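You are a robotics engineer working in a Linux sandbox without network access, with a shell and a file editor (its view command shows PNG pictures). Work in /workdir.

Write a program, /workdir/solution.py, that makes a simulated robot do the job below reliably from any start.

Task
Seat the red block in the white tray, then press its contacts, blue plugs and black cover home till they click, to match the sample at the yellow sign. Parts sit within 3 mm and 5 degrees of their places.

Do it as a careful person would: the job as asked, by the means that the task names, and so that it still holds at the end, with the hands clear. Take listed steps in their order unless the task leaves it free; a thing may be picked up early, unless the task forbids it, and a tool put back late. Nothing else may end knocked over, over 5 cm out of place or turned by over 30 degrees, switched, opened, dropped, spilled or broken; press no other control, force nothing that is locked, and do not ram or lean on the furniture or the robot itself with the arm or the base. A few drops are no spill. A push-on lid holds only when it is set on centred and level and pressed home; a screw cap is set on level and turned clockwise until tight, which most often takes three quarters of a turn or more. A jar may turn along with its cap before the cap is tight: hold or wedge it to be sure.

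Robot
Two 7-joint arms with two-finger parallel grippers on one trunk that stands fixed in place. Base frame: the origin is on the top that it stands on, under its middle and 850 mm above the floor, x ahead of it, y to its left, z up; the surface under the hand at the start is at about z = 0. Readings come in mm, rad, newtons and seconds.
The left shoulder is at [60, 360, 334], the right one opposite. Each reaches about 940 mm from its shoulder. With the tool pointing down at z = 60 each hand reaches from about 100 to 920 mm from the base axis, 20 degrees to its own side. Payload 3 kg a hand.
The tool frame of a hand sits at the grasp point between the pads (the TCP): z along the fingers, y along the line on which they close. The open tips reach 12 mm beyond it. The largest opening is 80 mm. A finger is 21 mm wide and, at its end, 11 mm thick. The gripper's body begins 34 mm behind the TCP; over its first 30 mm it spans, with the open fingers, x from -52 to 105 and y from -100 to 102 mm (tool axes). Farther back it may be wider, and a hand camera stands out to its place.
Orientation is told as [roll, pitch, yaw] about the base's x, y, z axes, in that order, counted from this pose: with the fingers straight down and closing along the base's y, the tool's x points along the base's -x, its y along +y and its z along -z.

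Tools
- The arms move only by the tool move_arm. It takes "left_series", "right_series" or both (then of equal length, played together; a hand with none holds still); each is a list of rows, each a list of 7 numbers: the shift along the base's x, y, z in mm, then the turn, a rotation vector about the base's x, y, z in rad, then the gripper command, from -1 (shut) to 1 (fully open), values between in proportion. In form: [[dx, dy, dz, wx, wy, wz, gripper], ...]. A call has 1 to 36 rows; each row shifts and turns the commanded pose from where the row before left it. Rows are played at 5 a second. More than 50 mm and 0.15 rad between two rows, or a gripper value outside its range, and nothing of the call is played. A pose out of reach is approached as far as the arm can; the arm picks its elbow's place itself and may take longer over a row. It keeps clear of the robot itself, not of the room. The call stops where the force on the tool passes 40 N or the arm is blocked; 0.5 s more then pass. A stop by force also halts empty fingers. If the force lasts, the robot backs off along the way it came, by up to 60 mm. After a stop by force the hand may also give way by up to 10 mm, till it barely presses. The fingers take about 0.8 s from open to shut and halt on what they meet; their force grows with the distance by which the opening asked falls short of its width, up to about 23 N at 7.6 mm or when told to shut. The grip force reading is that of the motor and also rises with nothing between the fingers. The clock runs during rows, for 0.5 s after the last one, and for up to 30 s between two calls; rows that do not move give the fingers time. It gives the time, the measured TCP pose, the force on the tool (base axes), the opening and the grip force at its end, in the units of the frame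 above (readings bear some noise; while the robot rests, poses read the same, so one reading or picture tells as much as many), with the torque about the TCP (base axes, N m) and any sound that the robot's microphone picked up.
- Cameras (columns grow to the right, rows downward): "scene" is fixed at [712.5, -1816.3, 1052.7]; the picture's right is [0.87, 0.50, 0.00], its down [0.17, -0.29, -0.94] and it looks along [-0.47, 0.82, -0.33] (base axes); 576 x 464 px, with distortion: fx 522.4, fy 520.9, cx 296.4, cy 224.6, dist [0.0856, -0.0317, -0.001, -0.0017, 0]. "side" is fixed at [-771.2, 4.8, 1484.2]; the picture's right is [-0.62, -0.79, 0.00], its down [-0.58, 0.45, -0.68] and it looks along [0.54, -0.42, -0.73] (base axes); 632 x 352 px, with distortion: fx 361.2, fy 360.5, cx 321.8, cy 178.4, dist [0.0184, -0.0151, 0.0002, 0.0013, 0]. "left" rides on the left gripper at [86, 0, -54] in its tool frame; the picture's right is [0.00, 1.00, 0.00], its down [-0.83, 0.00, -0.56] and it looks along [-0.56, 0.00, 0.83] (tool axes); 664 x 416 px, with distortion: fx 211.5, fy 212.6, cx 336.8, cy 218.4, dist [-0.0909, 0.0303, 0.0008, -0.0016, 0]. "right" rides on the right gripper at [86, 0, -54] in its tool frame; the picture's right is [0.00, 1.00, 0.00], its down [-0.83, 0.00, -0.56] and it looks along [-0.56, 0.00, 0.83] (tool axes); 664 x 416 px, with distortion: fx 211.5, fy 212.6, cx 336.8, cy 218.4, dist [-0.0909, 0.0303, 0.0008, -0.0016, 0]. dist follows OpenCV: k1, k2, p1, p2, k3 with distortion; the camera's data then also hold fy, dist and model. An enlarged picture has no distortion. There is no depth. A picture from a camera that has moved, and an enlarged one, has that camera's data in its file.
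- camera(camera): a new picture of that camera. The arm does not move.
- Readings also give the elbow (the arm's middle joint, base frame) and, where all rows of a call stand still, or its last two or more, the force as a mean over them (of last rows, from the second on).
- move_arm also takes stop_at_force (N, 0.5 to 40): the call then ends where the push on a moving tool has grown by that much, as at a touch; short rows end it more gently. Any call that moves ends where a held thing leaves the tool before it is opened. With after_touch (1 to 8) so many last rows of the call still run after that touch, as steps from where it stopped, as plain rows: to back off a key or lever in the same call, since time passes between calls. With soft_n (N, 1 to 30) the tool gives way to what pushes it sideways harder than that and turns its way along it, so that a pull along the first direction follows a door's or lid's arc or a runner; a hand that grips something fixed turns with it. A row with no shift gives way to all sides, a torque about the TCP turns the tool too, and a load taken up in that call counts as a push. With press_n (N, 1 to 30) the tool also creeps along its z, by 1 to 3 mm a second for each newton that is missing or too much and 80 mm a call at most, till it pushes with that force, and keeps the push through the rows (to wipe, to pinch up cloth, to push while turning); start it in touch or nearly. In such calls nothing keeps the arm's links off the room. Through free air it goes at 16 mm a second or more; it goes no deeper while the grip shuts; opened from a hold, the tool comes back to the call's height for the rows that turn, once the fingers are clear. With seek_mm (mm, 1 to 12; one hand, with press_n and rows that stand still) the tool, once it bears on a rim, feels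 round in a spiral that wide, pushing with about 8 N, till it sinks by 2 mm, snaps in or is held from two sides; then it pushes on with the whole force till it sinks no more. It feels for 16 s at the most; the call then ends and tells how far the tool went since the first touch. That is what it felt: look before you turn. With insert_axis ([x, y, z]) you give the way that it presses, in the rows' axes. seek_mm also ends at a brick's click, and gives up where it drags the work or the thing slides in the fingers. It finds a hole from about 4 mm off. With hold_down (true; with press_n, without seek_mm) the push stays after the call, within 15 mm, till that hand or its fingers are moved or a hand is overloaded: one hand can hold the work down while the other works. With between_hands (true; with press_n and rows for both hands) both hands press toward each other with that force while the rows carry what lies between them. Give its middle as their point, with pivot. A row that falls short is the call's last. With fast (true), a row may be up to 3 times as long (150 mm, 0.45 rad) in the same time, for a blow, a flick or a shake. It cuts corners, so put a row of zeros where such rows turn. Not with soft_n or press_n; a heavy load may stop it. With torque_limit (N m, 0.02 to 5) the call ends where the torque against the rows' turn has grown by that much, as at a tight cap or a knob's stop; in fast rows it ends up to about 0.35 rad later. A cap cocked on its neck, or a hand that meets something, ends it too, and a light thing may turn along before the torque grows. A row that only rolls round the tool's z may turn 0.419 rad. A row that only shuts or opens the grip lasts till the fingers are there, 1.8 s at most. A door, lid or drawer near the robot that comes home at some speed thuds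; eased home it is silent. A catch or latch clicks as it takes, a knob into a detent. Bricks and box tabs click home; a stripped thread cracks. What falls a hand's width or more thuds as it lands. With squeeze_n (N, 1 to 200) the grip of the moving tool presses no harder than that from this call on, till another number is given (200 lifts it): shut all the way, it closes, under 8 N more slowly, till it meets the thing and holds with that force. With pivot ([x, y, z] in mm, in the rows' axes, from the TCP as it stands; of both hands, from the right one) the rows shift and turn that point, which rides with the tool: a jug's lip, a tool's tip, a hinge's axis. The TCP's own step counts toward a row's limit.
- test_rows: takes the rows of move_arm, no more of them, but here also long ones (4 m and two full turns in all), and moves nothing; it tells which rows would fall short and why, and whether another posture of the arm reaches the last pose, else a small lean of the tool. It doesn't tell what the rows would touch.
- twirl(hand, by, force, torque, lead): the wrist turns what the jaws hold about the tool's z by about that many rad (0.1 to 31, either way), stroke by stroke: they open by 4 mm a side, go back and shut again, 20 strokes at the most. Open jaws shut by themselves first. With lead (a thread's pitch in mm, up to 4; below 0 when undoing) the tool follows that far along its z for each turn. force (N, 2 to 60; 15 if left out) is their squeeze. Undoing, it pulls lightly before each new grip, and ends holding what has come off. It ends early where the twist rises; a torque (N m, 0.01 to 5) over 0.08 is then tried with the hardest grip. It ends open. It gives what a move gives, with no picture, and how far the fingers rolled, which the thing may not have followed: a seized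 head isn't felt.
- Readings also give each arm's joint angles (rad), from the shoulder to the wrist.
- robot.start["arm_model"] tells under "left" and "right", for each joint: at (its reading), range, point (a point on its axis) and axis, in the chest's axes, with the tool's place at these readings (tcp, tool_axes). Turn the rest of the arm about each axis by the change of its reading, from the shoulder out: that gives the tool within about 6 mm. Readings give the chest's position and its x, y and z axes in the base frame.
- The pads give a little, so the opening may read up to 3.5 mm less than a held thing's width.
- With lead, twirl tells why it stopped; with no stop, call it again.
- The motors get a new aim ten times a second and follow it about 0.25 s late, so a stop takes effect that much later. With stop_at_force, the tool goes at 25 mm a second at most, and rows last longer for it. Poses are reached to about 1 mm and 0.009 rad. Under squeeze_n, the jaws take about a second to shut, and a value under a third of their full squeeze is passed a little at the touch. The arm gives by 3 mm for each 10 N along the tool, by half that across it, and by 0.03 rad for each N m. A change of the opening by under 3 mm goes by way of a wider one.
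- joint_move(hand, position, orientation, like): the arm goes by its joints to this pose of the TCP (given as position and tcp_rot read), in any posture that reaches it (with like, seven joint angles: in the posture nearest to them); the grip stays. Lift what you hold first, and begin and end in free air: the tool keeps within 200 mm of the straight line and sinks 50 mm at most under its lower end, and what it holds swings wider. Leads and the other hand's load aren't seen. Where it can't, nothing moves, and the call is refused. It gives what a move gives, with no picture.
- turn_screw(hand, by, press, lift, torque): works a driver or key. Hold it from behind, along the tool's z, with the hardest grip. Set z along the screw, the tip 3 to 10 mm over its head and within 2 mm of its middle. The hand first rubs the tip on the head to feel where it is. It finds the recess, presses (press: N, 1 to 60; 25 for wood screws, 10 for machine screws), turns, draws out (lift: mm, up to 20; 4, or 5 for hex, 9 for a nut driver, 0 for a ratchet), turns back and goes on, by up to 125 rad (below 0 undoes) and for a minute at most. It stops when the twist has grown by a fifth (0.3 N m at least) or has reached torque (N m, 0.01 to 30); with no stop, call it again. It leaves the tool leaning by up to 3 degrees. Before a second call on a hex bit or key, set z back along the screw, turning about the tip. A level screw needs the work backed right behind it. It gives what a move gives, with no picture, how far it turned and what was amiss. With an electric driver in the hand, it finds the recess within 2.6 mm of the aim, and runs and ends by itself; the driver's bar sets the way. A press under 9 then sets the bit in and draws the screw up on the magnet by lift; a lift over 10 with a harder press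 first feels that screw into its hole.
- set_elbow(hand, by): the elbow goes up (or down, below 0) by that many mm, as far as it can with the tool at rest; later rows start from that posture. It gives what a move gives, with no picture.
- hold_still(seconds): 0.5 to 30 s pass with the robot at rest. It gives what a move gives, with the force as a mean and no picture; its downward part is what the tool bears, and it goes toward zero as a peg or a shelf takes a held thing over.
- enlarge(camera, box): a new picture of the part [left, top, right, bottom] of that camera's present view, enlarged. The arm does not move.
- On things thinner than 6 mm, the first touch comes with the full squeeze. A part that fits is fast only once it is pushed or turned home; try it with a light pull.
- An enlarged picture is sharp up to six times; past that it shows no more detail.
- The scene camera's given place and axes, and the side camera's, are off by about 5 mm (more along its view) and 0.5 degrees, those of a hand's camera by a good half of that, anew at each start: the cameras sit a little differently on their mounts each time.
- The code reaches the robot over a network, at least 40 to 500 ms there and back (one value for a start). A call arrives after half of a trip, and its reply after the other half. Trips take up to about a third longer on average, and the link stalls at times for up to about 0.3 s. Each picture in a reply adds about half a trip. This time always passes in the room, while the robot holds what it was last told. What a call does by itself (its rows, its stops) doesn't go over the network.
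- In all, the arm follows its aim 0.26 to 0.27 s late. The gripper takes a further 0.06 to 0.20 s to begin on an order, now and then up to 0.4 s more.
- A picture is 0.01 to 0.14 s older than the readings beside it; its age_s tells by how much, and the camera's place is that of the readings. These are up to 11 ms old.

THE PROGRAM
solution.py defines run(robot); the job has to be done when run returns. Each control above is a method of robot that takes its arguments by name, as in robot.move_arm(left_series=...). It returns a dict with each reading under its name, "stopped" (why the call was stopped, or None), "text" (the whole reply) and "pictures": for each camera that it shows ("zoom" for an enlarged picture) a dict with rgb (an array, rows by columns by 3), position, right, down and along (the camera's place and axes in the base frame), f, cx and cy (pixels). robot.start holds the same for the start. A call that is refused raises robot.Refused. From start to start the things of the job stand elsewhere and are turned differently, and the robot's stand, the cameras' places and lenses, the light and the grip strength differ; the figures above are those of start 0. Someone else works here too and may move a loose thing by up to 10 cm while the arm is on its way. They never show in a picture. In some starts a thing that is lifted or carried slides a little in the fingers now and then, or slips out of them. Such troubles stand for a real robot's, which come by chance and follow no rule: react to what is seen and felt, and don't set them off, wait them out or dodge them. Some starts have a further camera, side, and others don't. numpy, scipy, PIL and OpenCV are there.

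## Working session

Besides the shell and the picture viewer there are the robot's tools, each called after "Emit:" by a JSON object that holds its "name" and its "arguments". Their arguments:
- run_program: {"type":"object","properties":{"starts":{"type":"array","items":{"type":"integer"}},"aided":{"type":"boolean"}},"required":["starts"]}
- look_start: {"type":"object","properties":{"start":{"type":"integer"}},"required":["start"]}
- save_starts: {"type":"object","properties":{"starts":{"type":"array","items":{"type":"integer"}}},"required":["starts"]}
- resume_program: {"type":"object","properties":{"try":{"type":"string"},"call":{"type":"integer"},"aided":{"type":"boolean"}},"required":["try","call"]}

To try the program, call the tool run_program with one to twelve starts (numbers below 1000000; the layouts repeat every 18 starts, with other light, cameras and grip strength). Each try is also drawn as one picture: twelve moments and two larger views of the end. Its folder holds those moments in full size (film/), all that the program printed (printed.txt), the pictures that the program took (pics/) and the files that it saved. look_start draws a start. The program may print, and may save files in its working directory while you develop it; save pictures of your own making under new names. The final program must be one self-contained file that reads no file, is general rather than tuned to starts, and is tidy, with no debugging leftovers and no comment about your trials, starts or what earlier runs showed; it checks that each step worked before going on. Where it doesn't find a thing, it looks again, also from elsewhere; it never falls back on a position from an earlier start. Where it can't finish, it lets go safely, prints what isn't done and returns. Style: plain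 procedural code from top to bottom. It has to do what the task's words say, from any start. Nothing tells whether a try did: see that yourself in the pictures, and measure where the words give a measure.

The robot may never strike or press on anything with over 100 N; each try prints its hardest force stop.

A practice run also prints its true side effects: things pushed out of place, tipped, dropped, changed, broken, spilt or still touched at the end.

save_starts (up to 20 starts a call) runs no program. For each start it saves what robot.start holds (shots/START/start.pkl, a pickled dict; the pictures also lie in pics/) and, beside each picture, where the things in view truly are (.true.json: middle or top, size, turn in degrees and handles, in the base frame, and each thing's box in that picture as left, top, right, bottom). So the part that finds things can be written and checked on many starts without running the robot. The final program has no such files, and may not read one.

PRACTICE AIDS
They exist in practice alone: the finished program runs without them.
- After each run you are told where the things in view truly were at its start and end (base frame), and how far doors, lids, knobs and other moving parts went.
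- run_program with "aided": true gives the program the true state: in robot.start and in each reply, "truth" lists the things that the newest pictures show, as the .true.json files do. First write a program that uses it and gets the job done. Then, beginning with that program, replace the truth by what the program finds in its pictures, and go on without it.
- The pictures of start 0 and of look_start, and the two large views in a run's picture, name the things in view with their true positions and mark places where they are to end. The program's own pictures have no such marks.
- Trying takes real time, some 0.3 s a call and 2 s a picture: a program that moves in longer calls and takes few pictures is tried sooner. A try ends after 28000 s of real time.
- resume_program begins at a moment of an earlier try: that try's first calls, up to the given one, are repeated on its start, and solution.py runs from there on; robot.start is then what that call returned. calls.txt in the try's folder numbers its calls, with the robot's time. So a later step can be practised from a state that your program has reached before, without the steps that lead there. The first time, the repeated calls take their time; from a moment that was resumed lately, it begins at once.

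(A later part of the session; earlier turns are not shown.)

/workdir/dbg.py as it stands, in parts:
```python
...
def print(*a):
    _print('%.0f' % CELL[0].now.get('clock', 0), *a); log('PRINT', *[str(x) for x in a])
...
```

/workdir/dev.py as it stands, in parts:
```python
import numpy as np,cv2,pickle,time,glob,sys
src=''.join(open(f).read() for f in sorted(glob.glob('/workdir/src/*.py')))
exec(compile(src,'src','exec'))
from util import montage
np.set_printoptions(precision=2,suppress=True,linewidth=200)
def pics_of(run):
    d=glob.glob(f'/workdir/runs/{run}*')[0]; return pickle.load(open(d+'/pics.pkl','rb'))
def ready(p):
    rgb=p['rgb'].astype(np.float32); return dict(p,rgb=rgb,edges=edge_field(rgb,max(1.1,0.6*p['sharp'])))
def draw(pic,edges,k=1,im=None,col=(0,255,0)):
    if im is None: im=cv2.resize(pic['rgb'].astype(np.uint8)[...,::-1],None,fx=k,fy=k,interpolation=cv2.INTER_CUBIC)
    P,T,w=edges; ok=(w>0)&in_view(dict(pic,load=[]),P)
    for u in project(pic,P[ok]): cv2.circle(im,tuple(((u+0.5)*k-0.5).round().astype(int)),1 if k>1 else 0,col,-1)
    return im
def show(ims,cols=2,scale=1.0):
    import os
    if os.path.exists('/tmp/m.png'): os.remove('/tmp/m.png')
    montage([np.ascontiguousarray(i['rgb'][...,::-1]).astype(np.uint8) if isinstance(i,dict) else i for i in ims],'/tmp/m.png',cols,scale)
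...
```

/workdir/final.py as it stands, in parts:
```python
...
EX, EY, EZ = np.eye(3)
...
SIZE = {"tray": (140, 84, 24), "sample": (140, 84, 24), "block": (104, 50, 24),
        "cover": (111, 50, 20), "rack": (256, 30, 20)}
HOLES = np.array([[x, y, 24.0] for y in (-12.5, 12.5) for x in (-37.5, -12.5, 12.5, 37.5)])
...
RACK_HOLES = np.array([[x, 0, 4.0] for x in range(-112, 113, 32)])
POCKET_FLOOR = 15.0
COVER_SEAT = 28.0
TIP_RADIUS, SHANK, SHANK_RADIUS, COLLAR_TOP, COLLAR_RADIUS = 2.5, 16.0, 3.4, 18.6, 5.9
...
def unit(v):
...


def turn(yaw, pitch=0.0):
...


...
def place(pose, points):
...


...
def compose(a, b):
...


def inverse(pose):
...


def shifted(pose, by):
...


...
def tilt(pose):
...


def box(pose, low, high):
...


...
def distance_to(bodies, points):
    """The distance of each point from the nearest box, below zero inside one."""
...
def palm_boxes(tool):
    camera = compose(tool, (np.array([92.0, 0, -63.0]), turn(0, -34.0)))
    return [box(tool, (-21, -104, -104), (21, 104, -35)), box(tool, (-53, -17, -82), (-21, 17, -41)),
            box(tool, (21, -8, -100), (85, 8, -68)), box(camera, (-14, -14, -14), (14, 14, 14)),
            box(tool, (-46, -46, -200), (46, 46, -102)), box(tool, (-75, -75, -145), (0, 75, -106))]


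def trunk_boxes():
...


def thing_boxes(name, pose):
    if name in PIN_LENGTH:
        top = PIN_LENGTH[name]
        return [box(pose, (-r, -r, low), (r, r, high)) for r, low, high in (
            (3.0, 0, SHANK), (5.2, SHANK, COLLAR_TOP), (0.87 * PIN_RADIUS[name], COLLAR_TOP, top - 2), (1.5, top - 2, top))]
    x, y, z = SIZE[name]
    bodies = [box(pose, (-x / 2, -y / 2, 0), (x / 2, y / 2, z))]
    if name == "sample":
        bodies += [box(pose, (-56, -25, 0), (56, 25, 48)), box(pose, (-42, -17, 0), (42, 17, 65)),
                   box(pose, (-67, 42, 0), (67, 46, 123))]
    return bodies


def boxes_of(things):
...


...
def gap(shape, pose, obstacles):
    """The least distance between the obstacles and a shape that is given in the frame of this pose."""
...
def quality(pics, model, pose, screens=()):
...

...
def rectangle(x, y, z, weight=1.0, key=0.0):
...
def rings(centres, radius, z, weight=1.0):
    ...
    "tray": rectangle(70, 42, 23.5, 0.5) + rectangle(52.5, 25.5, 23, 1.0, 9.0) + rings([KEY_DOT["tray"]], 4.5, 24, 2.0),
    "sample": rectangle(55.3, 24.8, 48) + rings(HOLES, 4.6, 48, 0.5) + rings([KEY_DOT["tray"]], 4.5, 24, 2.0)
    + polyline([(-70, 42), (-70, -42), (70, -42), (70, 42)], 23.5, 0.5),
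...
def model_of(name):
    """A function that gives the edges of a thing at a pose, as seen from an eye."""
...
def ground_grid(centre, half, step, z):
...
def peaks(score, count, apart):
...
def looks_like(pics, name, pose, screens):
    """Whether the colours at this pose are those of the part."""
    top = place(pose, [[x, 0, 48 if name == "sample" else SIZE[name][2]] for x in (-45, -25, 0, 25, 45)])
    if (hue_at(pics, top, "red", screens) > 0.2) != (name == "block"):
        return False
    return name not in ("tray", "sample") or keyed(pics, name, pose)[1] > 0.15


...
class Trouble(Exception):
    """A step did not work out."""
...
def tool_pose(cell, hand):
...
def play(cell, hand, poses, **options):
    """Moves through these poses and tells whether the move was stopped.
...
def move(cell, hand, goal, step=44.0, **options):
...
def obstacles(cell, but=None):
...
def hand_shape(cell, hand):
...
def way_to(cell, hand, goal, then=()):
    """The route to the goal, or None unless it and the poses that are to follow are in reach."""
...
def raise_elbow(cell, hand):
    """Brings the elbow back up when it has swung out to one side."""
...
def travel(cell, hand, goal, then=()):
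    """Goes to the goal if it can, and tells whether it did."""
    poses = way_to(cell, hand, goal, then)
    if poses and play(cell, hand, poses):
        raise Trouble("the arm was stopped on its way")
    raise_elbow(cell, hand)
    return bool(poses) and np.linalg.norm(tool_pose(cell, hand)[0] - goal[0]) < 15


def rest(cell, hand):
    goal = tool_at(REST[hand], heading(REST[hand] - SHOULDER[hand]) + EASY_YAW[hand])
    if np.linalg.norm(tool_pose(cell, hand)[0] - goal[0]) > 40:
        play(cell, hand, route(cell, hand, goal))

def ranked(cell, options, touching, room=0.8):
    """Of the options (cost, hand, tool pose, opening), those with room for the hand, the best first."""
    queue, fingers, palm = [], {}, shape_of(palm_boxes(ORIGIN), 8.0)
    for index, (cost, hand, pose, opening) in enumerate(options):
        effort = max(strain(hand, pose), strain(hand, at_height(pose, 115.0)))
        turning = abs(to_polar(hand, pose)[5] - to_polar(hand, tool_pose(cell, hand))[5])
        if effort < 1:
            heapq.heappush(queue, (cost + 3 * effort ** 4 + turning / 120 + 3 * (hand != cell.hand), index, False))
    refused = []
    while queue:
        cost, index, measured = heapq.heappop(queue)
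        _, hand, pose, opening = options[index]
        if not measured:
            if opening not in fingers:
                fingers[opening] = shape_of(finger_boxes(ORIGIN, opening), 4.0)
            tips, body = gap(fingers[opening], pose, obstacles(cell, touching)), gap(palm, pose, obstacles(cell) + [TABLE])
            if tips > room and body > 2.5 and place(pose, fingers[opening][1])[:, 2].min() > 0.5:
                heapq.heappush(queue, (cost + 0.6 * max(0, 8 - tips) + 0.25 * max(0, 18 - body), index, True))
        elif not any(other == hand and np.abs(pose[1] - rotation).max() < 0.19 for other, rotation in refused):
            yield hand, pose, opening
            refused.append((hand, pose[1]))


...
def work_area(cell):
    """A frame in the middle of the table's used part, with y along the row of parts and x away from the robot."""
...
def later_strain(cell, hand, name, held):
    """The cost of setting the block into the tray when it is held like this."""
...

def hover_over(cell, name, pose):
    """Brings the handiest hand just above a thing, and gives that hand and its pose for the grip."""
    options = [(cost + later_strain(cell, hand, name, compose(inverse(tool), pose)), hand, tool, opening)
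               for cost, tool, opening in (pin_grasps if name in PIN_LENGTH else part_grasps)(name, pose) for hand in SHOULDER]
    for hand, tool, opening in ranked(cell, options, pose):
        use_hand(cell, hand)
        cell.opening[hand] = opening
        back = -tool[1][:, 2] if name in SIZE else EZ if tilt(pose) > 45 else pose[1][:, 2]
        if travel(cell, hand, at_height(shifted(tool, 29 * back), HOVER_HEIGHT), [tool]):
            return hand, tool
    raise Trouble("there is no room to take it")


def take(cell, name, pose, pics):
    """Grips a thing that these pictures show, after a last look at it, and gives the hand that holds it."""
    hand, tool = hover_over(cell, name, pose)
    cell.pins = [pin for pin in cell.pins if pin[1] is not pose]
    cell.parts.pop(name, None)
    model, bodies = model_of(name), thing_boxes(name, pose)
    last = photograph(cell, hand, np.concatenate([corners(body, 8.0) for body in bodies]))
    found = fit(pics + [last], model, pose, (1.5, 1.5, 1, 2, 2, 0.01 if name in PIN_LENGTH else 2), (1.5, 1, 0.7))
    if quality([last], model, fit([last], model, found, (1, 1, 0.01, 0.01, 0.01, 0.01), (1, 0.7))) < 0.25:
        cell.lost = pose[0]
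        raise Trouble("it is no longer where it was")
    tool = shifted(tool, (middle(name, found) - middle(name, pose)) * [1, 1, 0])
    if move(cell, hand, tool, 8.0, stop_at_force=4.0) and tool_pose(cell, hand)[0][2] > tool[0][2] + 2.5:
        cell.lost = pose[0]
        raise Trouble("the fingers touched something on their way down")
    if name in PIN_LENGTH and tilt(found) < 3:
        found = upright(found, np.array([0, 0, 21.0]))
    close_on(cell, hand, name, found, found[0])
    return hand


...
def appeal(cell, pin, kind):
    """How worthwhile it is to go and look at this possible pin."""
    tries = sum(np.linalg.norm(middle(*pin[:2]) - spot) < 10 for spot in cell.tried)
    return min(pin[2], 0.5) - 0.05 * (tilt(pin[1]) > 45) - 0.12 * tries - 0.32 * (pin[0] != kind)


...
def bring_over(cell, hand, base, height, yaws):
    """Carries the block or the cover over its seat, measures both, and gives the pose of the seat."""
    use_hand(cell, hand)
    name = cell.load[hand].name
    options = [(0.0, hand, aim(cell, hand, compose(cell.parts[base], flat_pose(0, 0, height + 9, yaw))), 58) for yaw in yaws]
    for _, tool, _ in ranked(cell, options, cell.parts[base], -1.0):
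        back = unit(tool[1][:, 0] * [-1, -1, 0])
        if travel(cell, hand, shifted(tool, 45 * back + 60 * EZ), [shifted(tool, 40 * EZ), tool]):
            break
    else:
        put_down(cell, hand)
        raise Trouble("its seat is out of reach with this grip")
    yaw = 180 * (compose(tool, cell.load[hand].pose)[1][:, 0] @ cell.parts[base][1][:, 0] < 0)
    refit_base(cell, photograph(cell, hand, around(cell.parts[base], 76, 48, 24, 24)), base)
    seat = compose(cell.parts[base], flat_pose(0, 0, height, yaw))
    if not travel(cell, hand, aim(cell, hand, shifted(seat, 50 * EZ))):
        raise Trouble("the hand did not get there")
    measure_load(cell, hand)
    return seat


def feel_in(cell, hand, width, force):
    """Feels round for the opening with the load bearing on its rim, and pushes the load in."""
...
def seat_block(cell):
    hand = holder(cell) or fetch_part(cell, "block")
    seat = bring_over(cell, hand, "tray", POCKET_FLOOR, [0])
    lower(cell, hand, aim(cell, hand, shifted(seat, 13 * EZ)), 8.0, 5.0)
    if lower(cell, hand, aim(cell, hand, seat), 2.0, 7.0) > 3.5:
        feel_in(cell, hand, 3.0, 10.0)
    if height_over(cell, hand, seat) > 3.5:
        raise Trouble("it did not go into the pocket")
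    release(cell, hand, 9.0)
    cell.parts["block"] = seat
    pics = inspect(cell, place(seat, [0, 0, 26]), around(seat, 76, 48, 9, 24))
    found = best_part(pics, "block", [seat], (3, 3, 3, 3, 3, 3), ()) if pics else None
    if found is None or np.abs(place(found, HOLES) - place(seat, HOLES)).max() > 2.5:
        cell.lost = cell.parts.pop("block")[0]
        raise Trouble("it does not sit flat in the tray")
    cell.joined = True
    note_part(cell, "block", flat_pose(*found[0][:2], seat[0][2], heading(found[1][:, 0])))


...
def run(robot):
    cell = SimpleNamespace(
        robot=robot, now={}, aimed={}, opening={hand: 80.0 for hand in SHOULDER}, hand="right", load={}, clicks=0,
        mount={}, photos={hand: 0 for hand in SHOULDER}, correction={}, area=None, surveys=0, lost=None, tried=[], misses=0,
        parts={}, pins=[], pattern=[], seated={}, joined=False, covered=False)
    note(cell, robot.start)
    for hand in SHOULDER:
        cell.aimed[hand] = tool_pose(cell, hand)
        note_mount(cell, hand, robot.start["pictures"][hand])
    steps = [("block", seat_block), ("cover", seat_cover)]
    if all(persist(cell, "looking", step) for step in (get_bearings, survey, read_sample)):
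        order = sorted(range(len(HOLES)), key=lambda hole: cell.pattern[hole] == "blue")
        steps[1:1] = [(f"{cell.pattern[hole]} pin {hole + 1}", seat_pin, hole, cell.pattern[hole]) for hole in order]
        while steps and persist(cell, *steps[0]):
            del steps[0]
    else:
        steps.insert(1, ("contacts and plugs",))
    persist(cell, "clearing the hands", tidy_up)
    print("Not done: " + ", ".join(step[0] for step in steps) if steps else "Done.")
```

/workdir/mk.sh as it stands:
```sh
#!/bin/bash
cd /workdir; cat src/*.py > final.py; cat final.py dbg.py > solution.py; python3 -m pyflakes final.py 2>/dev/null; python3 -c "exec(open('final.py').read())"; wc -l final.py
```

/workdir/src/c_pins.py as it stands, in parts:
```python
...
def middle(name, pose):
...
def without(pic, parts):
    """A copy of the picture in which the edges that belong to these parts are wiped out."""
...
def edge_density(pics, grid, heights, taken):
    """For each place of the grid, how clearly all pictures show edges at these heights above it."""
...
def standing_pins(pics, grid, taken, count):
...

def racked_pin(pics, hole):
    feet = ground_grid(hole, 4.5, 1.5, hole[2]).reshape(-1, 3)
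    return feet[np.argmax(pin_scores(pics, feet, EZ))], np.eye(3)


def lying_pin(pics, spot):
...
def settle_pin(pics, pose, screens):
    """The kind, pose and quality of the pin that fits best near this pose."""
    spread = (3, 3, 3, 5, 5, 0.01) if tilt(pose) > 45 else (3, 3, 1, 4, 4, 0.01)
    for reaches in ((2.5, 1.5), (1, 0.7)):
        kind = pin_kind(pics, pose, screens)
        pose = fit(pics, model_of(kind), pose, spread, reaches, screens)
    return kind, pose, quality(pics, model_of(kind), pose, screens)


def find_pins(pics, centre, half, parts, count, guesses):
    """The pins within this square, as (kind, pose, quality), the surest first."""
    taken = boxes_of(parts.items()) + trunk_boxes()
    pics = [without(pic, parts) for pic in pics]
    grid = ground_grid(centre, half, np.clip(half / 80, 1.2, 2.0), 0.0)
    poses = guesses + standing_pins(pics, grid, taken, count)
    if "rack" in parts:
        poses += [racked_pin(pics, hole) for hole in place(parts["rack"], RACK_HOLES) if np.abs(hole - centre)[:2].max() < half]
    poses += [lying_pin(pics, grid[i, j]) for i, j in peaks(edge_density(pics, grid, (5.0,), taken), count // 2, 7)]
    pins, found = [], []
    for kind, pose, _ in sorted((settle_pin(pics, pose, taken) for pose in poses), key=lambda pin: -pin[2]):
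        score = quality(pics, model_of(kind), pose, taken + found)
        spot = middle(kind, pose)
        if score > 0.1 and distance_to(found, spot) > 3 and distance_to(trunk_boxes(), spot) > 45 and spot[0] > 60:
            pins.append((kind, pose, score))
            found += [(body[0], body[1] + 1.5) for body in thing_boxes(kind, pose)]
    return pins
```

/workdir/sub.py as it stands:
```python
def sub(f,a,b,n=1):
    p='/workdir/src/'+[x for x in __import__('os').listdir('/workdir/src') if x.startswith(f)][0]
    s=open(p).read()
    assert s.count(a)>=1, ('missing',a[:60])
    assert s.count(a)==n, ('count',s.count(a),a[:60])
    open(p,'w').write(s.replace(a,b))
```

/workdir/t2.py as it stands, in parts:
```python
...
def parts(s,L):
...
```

```bash
cd /workdir; cat > e3.py <<'EOF'
from sub import sub
sub('a','COVER_SEAT = 28.0','COVER_SEAT = 30.0')
sub('a','''    camera = compose(tool, (np.array([92.0, 0, -63.0]), turn(0, -34.0)))
    return [box(tool, (-21, -104, -104), (21, 104, -35)), box(tool, (-53, -17, -82), (-21, 17, -41)),
            box(tool, (21, -8, -100), (85, 8, -68)), box(camera, (-14, -14, -14), (14, 14, 14)),
            box(tool, (-46, -46, -200), (46, 46, -102)), box(tool, (-75, -75, -145), (0, 75, -106))]''',
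'''    return [box(tool, (low, -side, back), (high, side, front)) for low, high, side, back, front in (
        (-32, 32, 104, -104, -34), (-44, 52, 42, -104, -38), (-54, 108, 24, -104, -42),
        (-50, 50, 50, -200, -102), (-75, 0, 75, -145, -104))]''')
sub('a','''(56, 25, 48))''','''(56, 25, 50))''')
sub('a','''(67, 46, 123))''','''(67, 46, 125))''')
sub('b','''rectangle(55.3, 24.8, 48) + rings(HOLES, 4.6, 48, 0.5)''','''rectangle(55.3, 24.8, 49.8) + rings(HOLES, 5.0, 50, 0.5)''')
sub('b','''48 if name == "sample"''','''50 if name == "sample"''')
sub('c','''def racked_pin(pics, hole):
    feet = ground_grid(hole, 4.5, 1.5, hole[2]).reshape(-1, 3)''','''def raised_pin(pics, foot):
    """The best place near this one for a pin that stands in the rack or hangs by its collar on an edge."""
    feet = ground_grid(foot, 4.5, 1.5, foot[2]).reshape(-1, 3)''')
s=open('src/c_pins.py').read()
a=s.index('def find_pins')
s=s[:a]+'''def find_pins(pics, centre, half, parts, count, guesses):
    """The pins within this square, as (kind, pose, quality), the surest first."""
    taken = boxes_of(parts.items()) + trunk_boxes()
    pics = [without(pic, parts) for pic in pics]
    strict = [dict(pic, edges=np.maximum(pic["edges"], np.float32([-1, -1, 1]))) for pic in pics]

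    def judge(kind, pose, screens):
        if tilt(pose) < 45:
            return quality(pics, model_of(kind), pose, screens)
        free = distance_to(taken, place(pose, [[0, 0, 4], [0, 0, SHANK], [0, 0, 34]])).min() > 2.5
        return free * quality(strict, model_of(kind), pose, screens) - 0.06

    grid = ground_grid(centre, half, np.clip(half / 80, 1.2, 2.0), 0.0)
    poses = guesses + standing_pins(pics, grid, taken, count)
    feet = [pose[0] * [1, 1, 0] + (SIZE[name][2] - SHANK) * EZ for pose in poses for name in parts
            if distance_to(thing_boxes(name, parts[name])[:1], pose[0] + 5 * EZ) < 10]
    if "rack" in parts:
        feet += [hole for hole in place(parts["rack"], RACK_HOLES) if np.abs(hole - centre)[:2].max() < half]
    poses += [raised_pin(pics, foot) for foot in feet]
    poses += [lying_pin(strict, grid[i, j]) for i, j in peaks(edge_density(pics, grid, (5.0,), taken), count // 2, 7)]
    pins, found = [], []
    for kind, pose in sorted((settle_pin(pics, pose, taken) for pose in poses), key=lambda pin: -judge(*pin, taken)):
        score, spot = judge(kind, pose, taken + found), middle(kind, pose)
        if score > 0.1 and distance_to(found, spot) > 3 and distance_to(trunk_boxes(), spot) > 45 and spot[0] > 60:
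            pins.append((kind, pose, score))
            found += [(body[0], body[1] + 1.5) for body in thing_boxes(kind, pose)]
    return pins
'''
open('src/c_pins.py','w').write(s)
sub('c','''The kind, pose and quality of the pin that fits''','''The kind and pose of the pin that fits''')
sub('c','''    return kind, pose, quality(pics, model_of(kind), pose, screens)''','''    return kind, pose''')
sub('d','''    poses = way_to(cell, hand, goal, then)
    if poses and play(cell, hand, poses):
        raise Trouble("the arm was stopped on its way")
    raise_elbow(cell, hand)
    return bool(poses) and np.linalg.norm(tool_pose(cell, hand)[0] - goal[0]) < 15''','''    poses = way_to(cell, hand, goal, then)
    if poses is None:
        return False
    shape, things = hand_shape(cell, hand), obstacles(cell)
    tight = len(poses) > 1 and gap(shape, goal, things) < 10
    while tight and len(poses) > 1 and gap(shape, poses[-1], things) < 10:
        del poses[-1]
    if play(cell, hand, poses) or tight and move(cell, hand, goal, 8.0, stop_at_force=6.0):
        raise Trouble("the arm was stopped on its way")
    raise_elbow(cell, hand)
    return np.linalg.norm(tool_pose(cell, hand)[0] - goal[0]) < 15''')
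sub('d','tips > room and body > 2.5','tips > room and body > 1.5')
sub('d','0.25 * max(0, 18 - body)','0.3 * max(0, 14 - body)')
sub('f','''    options = [(cost + later_strain(cell, hand, name, compose(inverse(tool), pose)), hand, tool, opening)
''','''    options = [(cost + later_strain(cell, hand, name, compose(inverse(tool), pose)) + 4 * repeats(cell, hand, tool), hand, tool, opening)
''')
sub('f','''def hover_over''','''def repeats(cell, hand, tool):
    """How often a grip like this one has been tried before."""
    return sum(other == hand and np.linalg.norm(pose[0] - tool[0]) < 15 and np.abs(pose[1] - tool[1]).max() < 0.3
               for other, pose in cell.grips)


def hover_over''')
sub('f','''            return hand, tool
''','''            cell.grips.append((hand, tool))
            return hand, tool
''')
sub('f','tried=[], misses=0,','tried=[], grips=[], misses=0,')
sub('f','''    if move(cell, hand, tool, 8.0, stop_at_force=4.0) and tool_pose(cell, hand)[0][2] > tool[0][2] + 2.5:
        cell.lost = pose[0]
        raise Trouble("the fingers touched something on their way down")''','''    move(cell, hand, tool, 8.0, stop_at_force=4.0)
    if tool_pose(cell, hand)[0][2] > tool[0][2] + 3:
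        cell.lost = pose[0]
        raise Trouble("the fingers did not get down to it")''')
sub('f','''    return min(pin[2], 0.5) - 0.05 * (tilt(pin[1]) > 45) - 0.12 * tries - 0.32 * (pin[0] != kind)''',
'''    return min(pin[2], 0.55) * 0.75 ** tries * (1.0 if pin[0] == kind else 0.3)''')
sub('f','''    for _, tool, _ in ranked(cell, options, cell.parts[base], -1.0):
        back = unit(tool[1][:, 0] * [-1, -1, 0])
        if travel(cell, hand, shifted(tool, 45 * back + 60 * EZ), [shifted(tool, 40 * EZ), tool]):
            break''','''    for _, tool, _ in ranked(cell, options, cell.parts[base], -1.0):
        back = unit(tool[1][:, 0] * [-1, -1, 0])
        asides = [turn(angle) @ back * (45 + abs(angle) / 4) for angle in (0, 60, -60, 100, -100)]
        if any(travel(cell, hand, shifted(tool, aside + 60 * EZ), [shifted(tool, 40 * EZ), tool]) for aside in asides):
            break''')
sub('f','feel_in(cell, hand, 3.0, 10.0)','feel_in(cell, hand, 3.0, 6.0)')
EOF
python3 e3.py && ./mk.sh; cat > t14.py <<'EOF'
from dev import *
for run,ids,c,half,n in (('015_start13',(32,33),(390,-55),40,6),('015_start13',(38,39),(390,-55),40,6),('015_start13',(5,6,7,8),None,290,24),('015_start1',(5,6,7,8),None,290,24),('015_start4',(7,8,9,10),None,290,24),('015_start15',(5,6,7,8),None,290,24)):
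    P=pics_of(run); parts=P[ids[-1]+1]['state']['parts']; pics=[ready(P[i]) for i in ids]
    c=np.array([*c,20.]) if c else work_area(SimpleNamespace(parts=parts))[0]
    t=time.time(); r=find_pins(pics,c,half,parts,n,[])
    print(run,'%.1fs'%(time.time()-t),' '.join('%s%s:%.2f'%(k[0],np.r_[middle(k,p),tilt(p)].round().astype(int),q) for k,p,q in r[:14]))
EOF
python3 t14.py
```

```text
1450 final.py
015_start13 2.8s s[369 -65  24   3]:0.56 s[408 -49  24   4]:0.56 s[350 -44  20   5]:0.10
015_start13 2.5s s[408 -48  26   2]:0.63 s[369 -65  25   4]:0.52 s[357 -62   7  92]:0.25 s[419  -5   6  92]:0.24
015_start13 16.0s b[220  19  19   0]:0.75 g[328 -54  20   0]:0.70 g[ 401 -133   21    1]:0.70 b[283 210  19   0]:0.66 s[518 -75  21   2]:0.49 s[396 -10  21   3]:0.38 s[369 -65  24   2]:0.32 b[279 219   8  92]:0.14 s[409 -48  24   2]:0.23 s[329 -45  21   5]:0.24 s[299 190  21   2]:0.20 s[239   4  21   1]:0.17 s[288 194  21   1]:0.11 s[357 -57  25   2]:0.17
015_start1 16.5s b[243   8  19   0]:0.69 b[188 106  19   1]:0.64 g[266 -85  21   2]:0.61 g[310 -36  21   1]:0.57 s[ 382 -193   21    1]:0.46 s[462 -66  21   0]:0.36 s[437 -38  21   1]:0.30 s[ 345 -103   21    1]:0.28 s[272 176  25   1]:0.25 s[209  99  21   2]:0.23 s[199 109  21   2]:0.12 s[344 -93  21   2]:0.17 s[211  88  21   3]:0.18 s[262 199  21   2]:0.12
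015_start4 14.9s b[195 -92  19   2]:0.72 b[171 -12  20   1]:0.68 g[150 -70  21   1]:0.67 g[ 268 -115   21    1]:0.63 s[ 177 -261   21    0]:0.38 s[ 184 -163    6   86]:0.35 s[ 249 -342   21    1]:0.35 s[ 394 -351   21    1]:0.33 s[172 -23  21   1]:0.21 s[160 -69  21   5]:0.21 s[173 -39  21   3]:0.19 s[ 255 -129   25    2]:0.18 s[ 265 -127   21    3]:0.11 s[ 189 -263   21    3]:0.17
015_start15 14.5s b[225  67  19   1]:0.70 b[319 -59  19   0]:0.68 g[484 -69  21   2]:0.68 s[391 -60  24   1]:0.50 g[290 -32   4  94]:0.50 s[544 -35  21   1]:0.47 s[322  96  20   1]:0.46 s[ 462 -179   21    0]:0.40 s[301 -22  21   1]:0.13 s[276 181  21   1]:0.18 s[248  62  25   2]:0.17 s[357 260   3  94]:0.17 s[183 125  21   1]:0.16 s[334  76  21   0]:0.16
```

```bash
cd /workdir && ls && wc -l src/*.py && cat mk.sh && cat dbg.py
```

```text
an1.py
an2.py
an3.py
an4.py
an5.py
base.py
body.py
cal.pkl
ctx.py
data.py
dbg.py
dev.py
e1.py
e2.py
e3.py
final.py
mk.sh
pics
rep.py
runs
shots
solution.py
src
src_v1
start0
sub.py
summ.py
t1.py
t10.py
t11.py
t12.py
t13.py
t14.py
t2.py
t3.py
t4.py
t5.py
t6.py
t7.py
t8.py
t9.py
util.py
x1.py
x2.py
x3.py
  194 src/a_head.py
  265 src/b_vision.py
  106 src/c_pins.py
  201 src/d_motion.py
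  265 src/e_look.py
  419 src/f_skills.py
 1450 total
#!/bin/bash
cd /workdir; cat src/*.py > final.py; cat final.py dbg.py > solution.py; python3 -m pyflakes final.py 2>/dev/null; python3 -c "exec(open('final.py').read())"; wc -l final.py


# ======== development wrappers (not part of the final program)
import pickle, time, traceback
np.set_printoptions(precision=1, suppress=True, linewidth=200)
LOGF = open('trace.txt', 'w'); PICS = []; CELL = []; T0 = time.time()
def fmt(v):
    if isinstance(v, tuple) and len(v) == 2 and isinstance(v[1], np.ndarray) and v[1].shape == (3, 3):
        e = Rotation.from_matrix(v[1] if v[1][2, 2] > 0 else v[1] @ TOOL_DOWN).as_euler('ZYX', degrees=True)
        return '<%s|%s>' % (' '.join('%.1f' % x for x in v[0]), ' '.join('%.1f' % x for x in e))
    if isinstance(v, SimpleNamespace): return '.'
    if isinstance(v, dict): return 'pic%d' % v['id'] if 'id' in v else '{..}'
    if isinstance(v, (list, tuple)): return '[' + ','.join(fmt(x) for x in v[:14]) + ']'
    if isinstance(v, np.ndarray): return str(v) if v.size < 7 else 'arr'
    if isinstance(v, float): return '%.2f' % v
    return str(v)
def log(*a):
    c = CELL[0].now.get('clock', 0) if CELL else 0
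    LOGF.write('%6.1f ' % c + ' '.join(x if isinstance(x, str) else fmt(x) for x in a) + '\n'); LOGF.flush()
def wrap_fn(name, before=None, after=None):
    f = globals()[name]
    def g(*a, **k):
        if before: before(*a, **k)
        r = f(*a, **k)
        if after: after(r, *a, **k)
        return r
    globals()[name] = g
_print = print
def print(*a):
    _print('%.0f' % CELL[0].now.get('clock', 0), *a); log('PRINT', *[str(x) for x in a])
LAST = {}
def _note(c, r):
    CELL or CELL.append(c); LAST['text'] = r['text']
wrap_fn('note', _note)
def _play(r, c, h, poses, **o):
    t = tool_pose(c, h); extra = [l[:70] for l in LAST['text'].split('\n') if not l.startswith(('left', 'right', 'chest', 'clock', 'truth'))]
    log('  play', h[0], len(poses), str(o.get('stop_at_force', '')), t, 'err', t[0] - poses[-1][0], 'F', np.array(c.now[h + '_contact_force']), 'w', c.now[h + '_width'], 'e%.0f' % _elb(c, h), np.array(c.now[h + '_elbow']).round(), str(extra or ''))
wrap_fn('play', None, _play)
def _photo(p, c, h, pts):
    p['id'] = len(PICS); PICS.append({k: (v.astype(np.uint8) if k == 'rgb' else v) for k, v in p.items() if k != 'edges'}); PICS[-1]['sharp'] = p['f'] / np.linalg.norm(np.mean(pts, axis=0) - p['given'][0])
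    PICS[-1]['state'] = dict(pins=list(c.pins), parts=dict(c.parts), seated=dict(c.seated), load={k: dict(vars(v)) for k, v in c.load.items()}, hand=h, truth=c.now.get('truth'))
    log('  photo', p['id'], h[0], 'settle', p['tool'][0] - tool_pose(c, h)[0])
wrap_fn('photograph', None, _photo)
wrap_fn('way_to', None, lambda r, c, h, g, then=(): r is None and log('  noway', h[0], g, 'strain', float(max(strain(h, p) for p in (g, *then)))))
wrap_fn('find_part', None, lambda r, pics, n, *a, **k: log(' find_part', pics, n, r, r and float(quality(pics, model_of(n), r))))
wrap_fn('find_pins', None, lambda r, pics, *a: log(' find_pins', pics, ' '.join('%s%s:%.2f' % (k[0], fmt(np.r_[middle(k, p), tilt(p)]), q) for k, p, q in r)))
wrap_fn('calibrate', None, lambda r, c, h: log('calib', h, c.correction[h], c.parts['tray']))
wrap_fn('hover_over', None, lambda r, c, n, p: log(' grasp', n, p, r, c.opening[r[0]]))
wrap_fn('read_sample', None, lambda r, c: log('pattern', c.pattern))
wrap_fn('close_on', None, lambda r, c, h, *a: log(' closed', c.load[h].pose, c.load[h].width))
wrap_fn('measure_load', None, lambda r, c, h: log(' held', c.load[h].pose))
wrap_fn('feel_in', None, lambda r, c, h, *a: log(' feel', str([l[:200] for l in LAST['text'].split('\n') if not l.startswith(('left', 'right', 'chest', 'clock', 'truth'))])))
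def _elb(c, h):
    side = unit(np.cross(EZ, tool_pose(c, h)[0] - SHOULDER[h])); return float((c.now[h + '_elbow'] - SHOULDER[h]) @ side)
wrap_fn('raise_elbow', lambda c, h: abs(_elb(c, h)) > 150 and log(' elbow', _elb(c, h), np.array(c.now[h + '_elbow'])), lambda r, c, h: 'elbow' in LAST['text'][:60] and log(' elbow after', _elb(c, h), LAST['text'][:100]))
INJECT = []
_lup = line_up_pin
def line_up_pin(c, h, hole):
    t = _lup(c, h, hole); off = [(4, 0), (0, 4), (-3, 3), (0, 0), (5, 0), (2, 0), (0, -3), (0, 0)][hole]
    if not INJECT: return t
    log(' inject', str(off)); return shifted(t, t[1] @ [*off, 0])
_bo = bring_over
def bring_over(c, h, *a):
    s = _bo(c, h, *a); p = c.load[h].pose; c.load[h].pose = (p[0] + [2.0 * bool(INJECT), 0, 0], p[1]); return s
wrap_fn('refit_base', None, lambda r, c, p, n: log(' base', p, c.parts[n], float(quality([p], model_of(n), c.parts[n], boxes_of(seated_pins(c))))))
wrap_fn('best_part', None, lambda r, pics, n, g, sp, sc: len(g) == 1 and log(' best_part', pics, n, r, r and float(quality(pics, model_of(n), r, sc))))
wrap_fn('find_propped_part', None, lambda r, pics, n, *a: log(' propped', pics, n, r, r and float(quality(pics, model_of(n), r))))
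wrap_fn('lower', None, lambda r, *a: log(' lower', float(r)))
for _n in ('seat_block', 'seat_pin', 'seat_cover', 'survey', 'search_patch', 'hand_over', 'put_down', 'press_pin'):
    wrap_fn(_n, lambda c, *a, _n=_n, **k: log('==', _n, *a, 'real %.0f cpu %.0f' % (time.time() - T0, time.process_time())))
_run = run
def run(robot):
    if abs(robot.start['right_position'][0] - 589.5) < 0.4: INJECT.append(1)
    try: _run(robot)
    finally:
        pickle.dump(PICS, open('pics.pkl', 'wb')); _print('real %.0f cpu %.0f pics %d clicks %d' % (time.time() - T0, time.process_time(), len(PICS), CELL[0].clicks))
```

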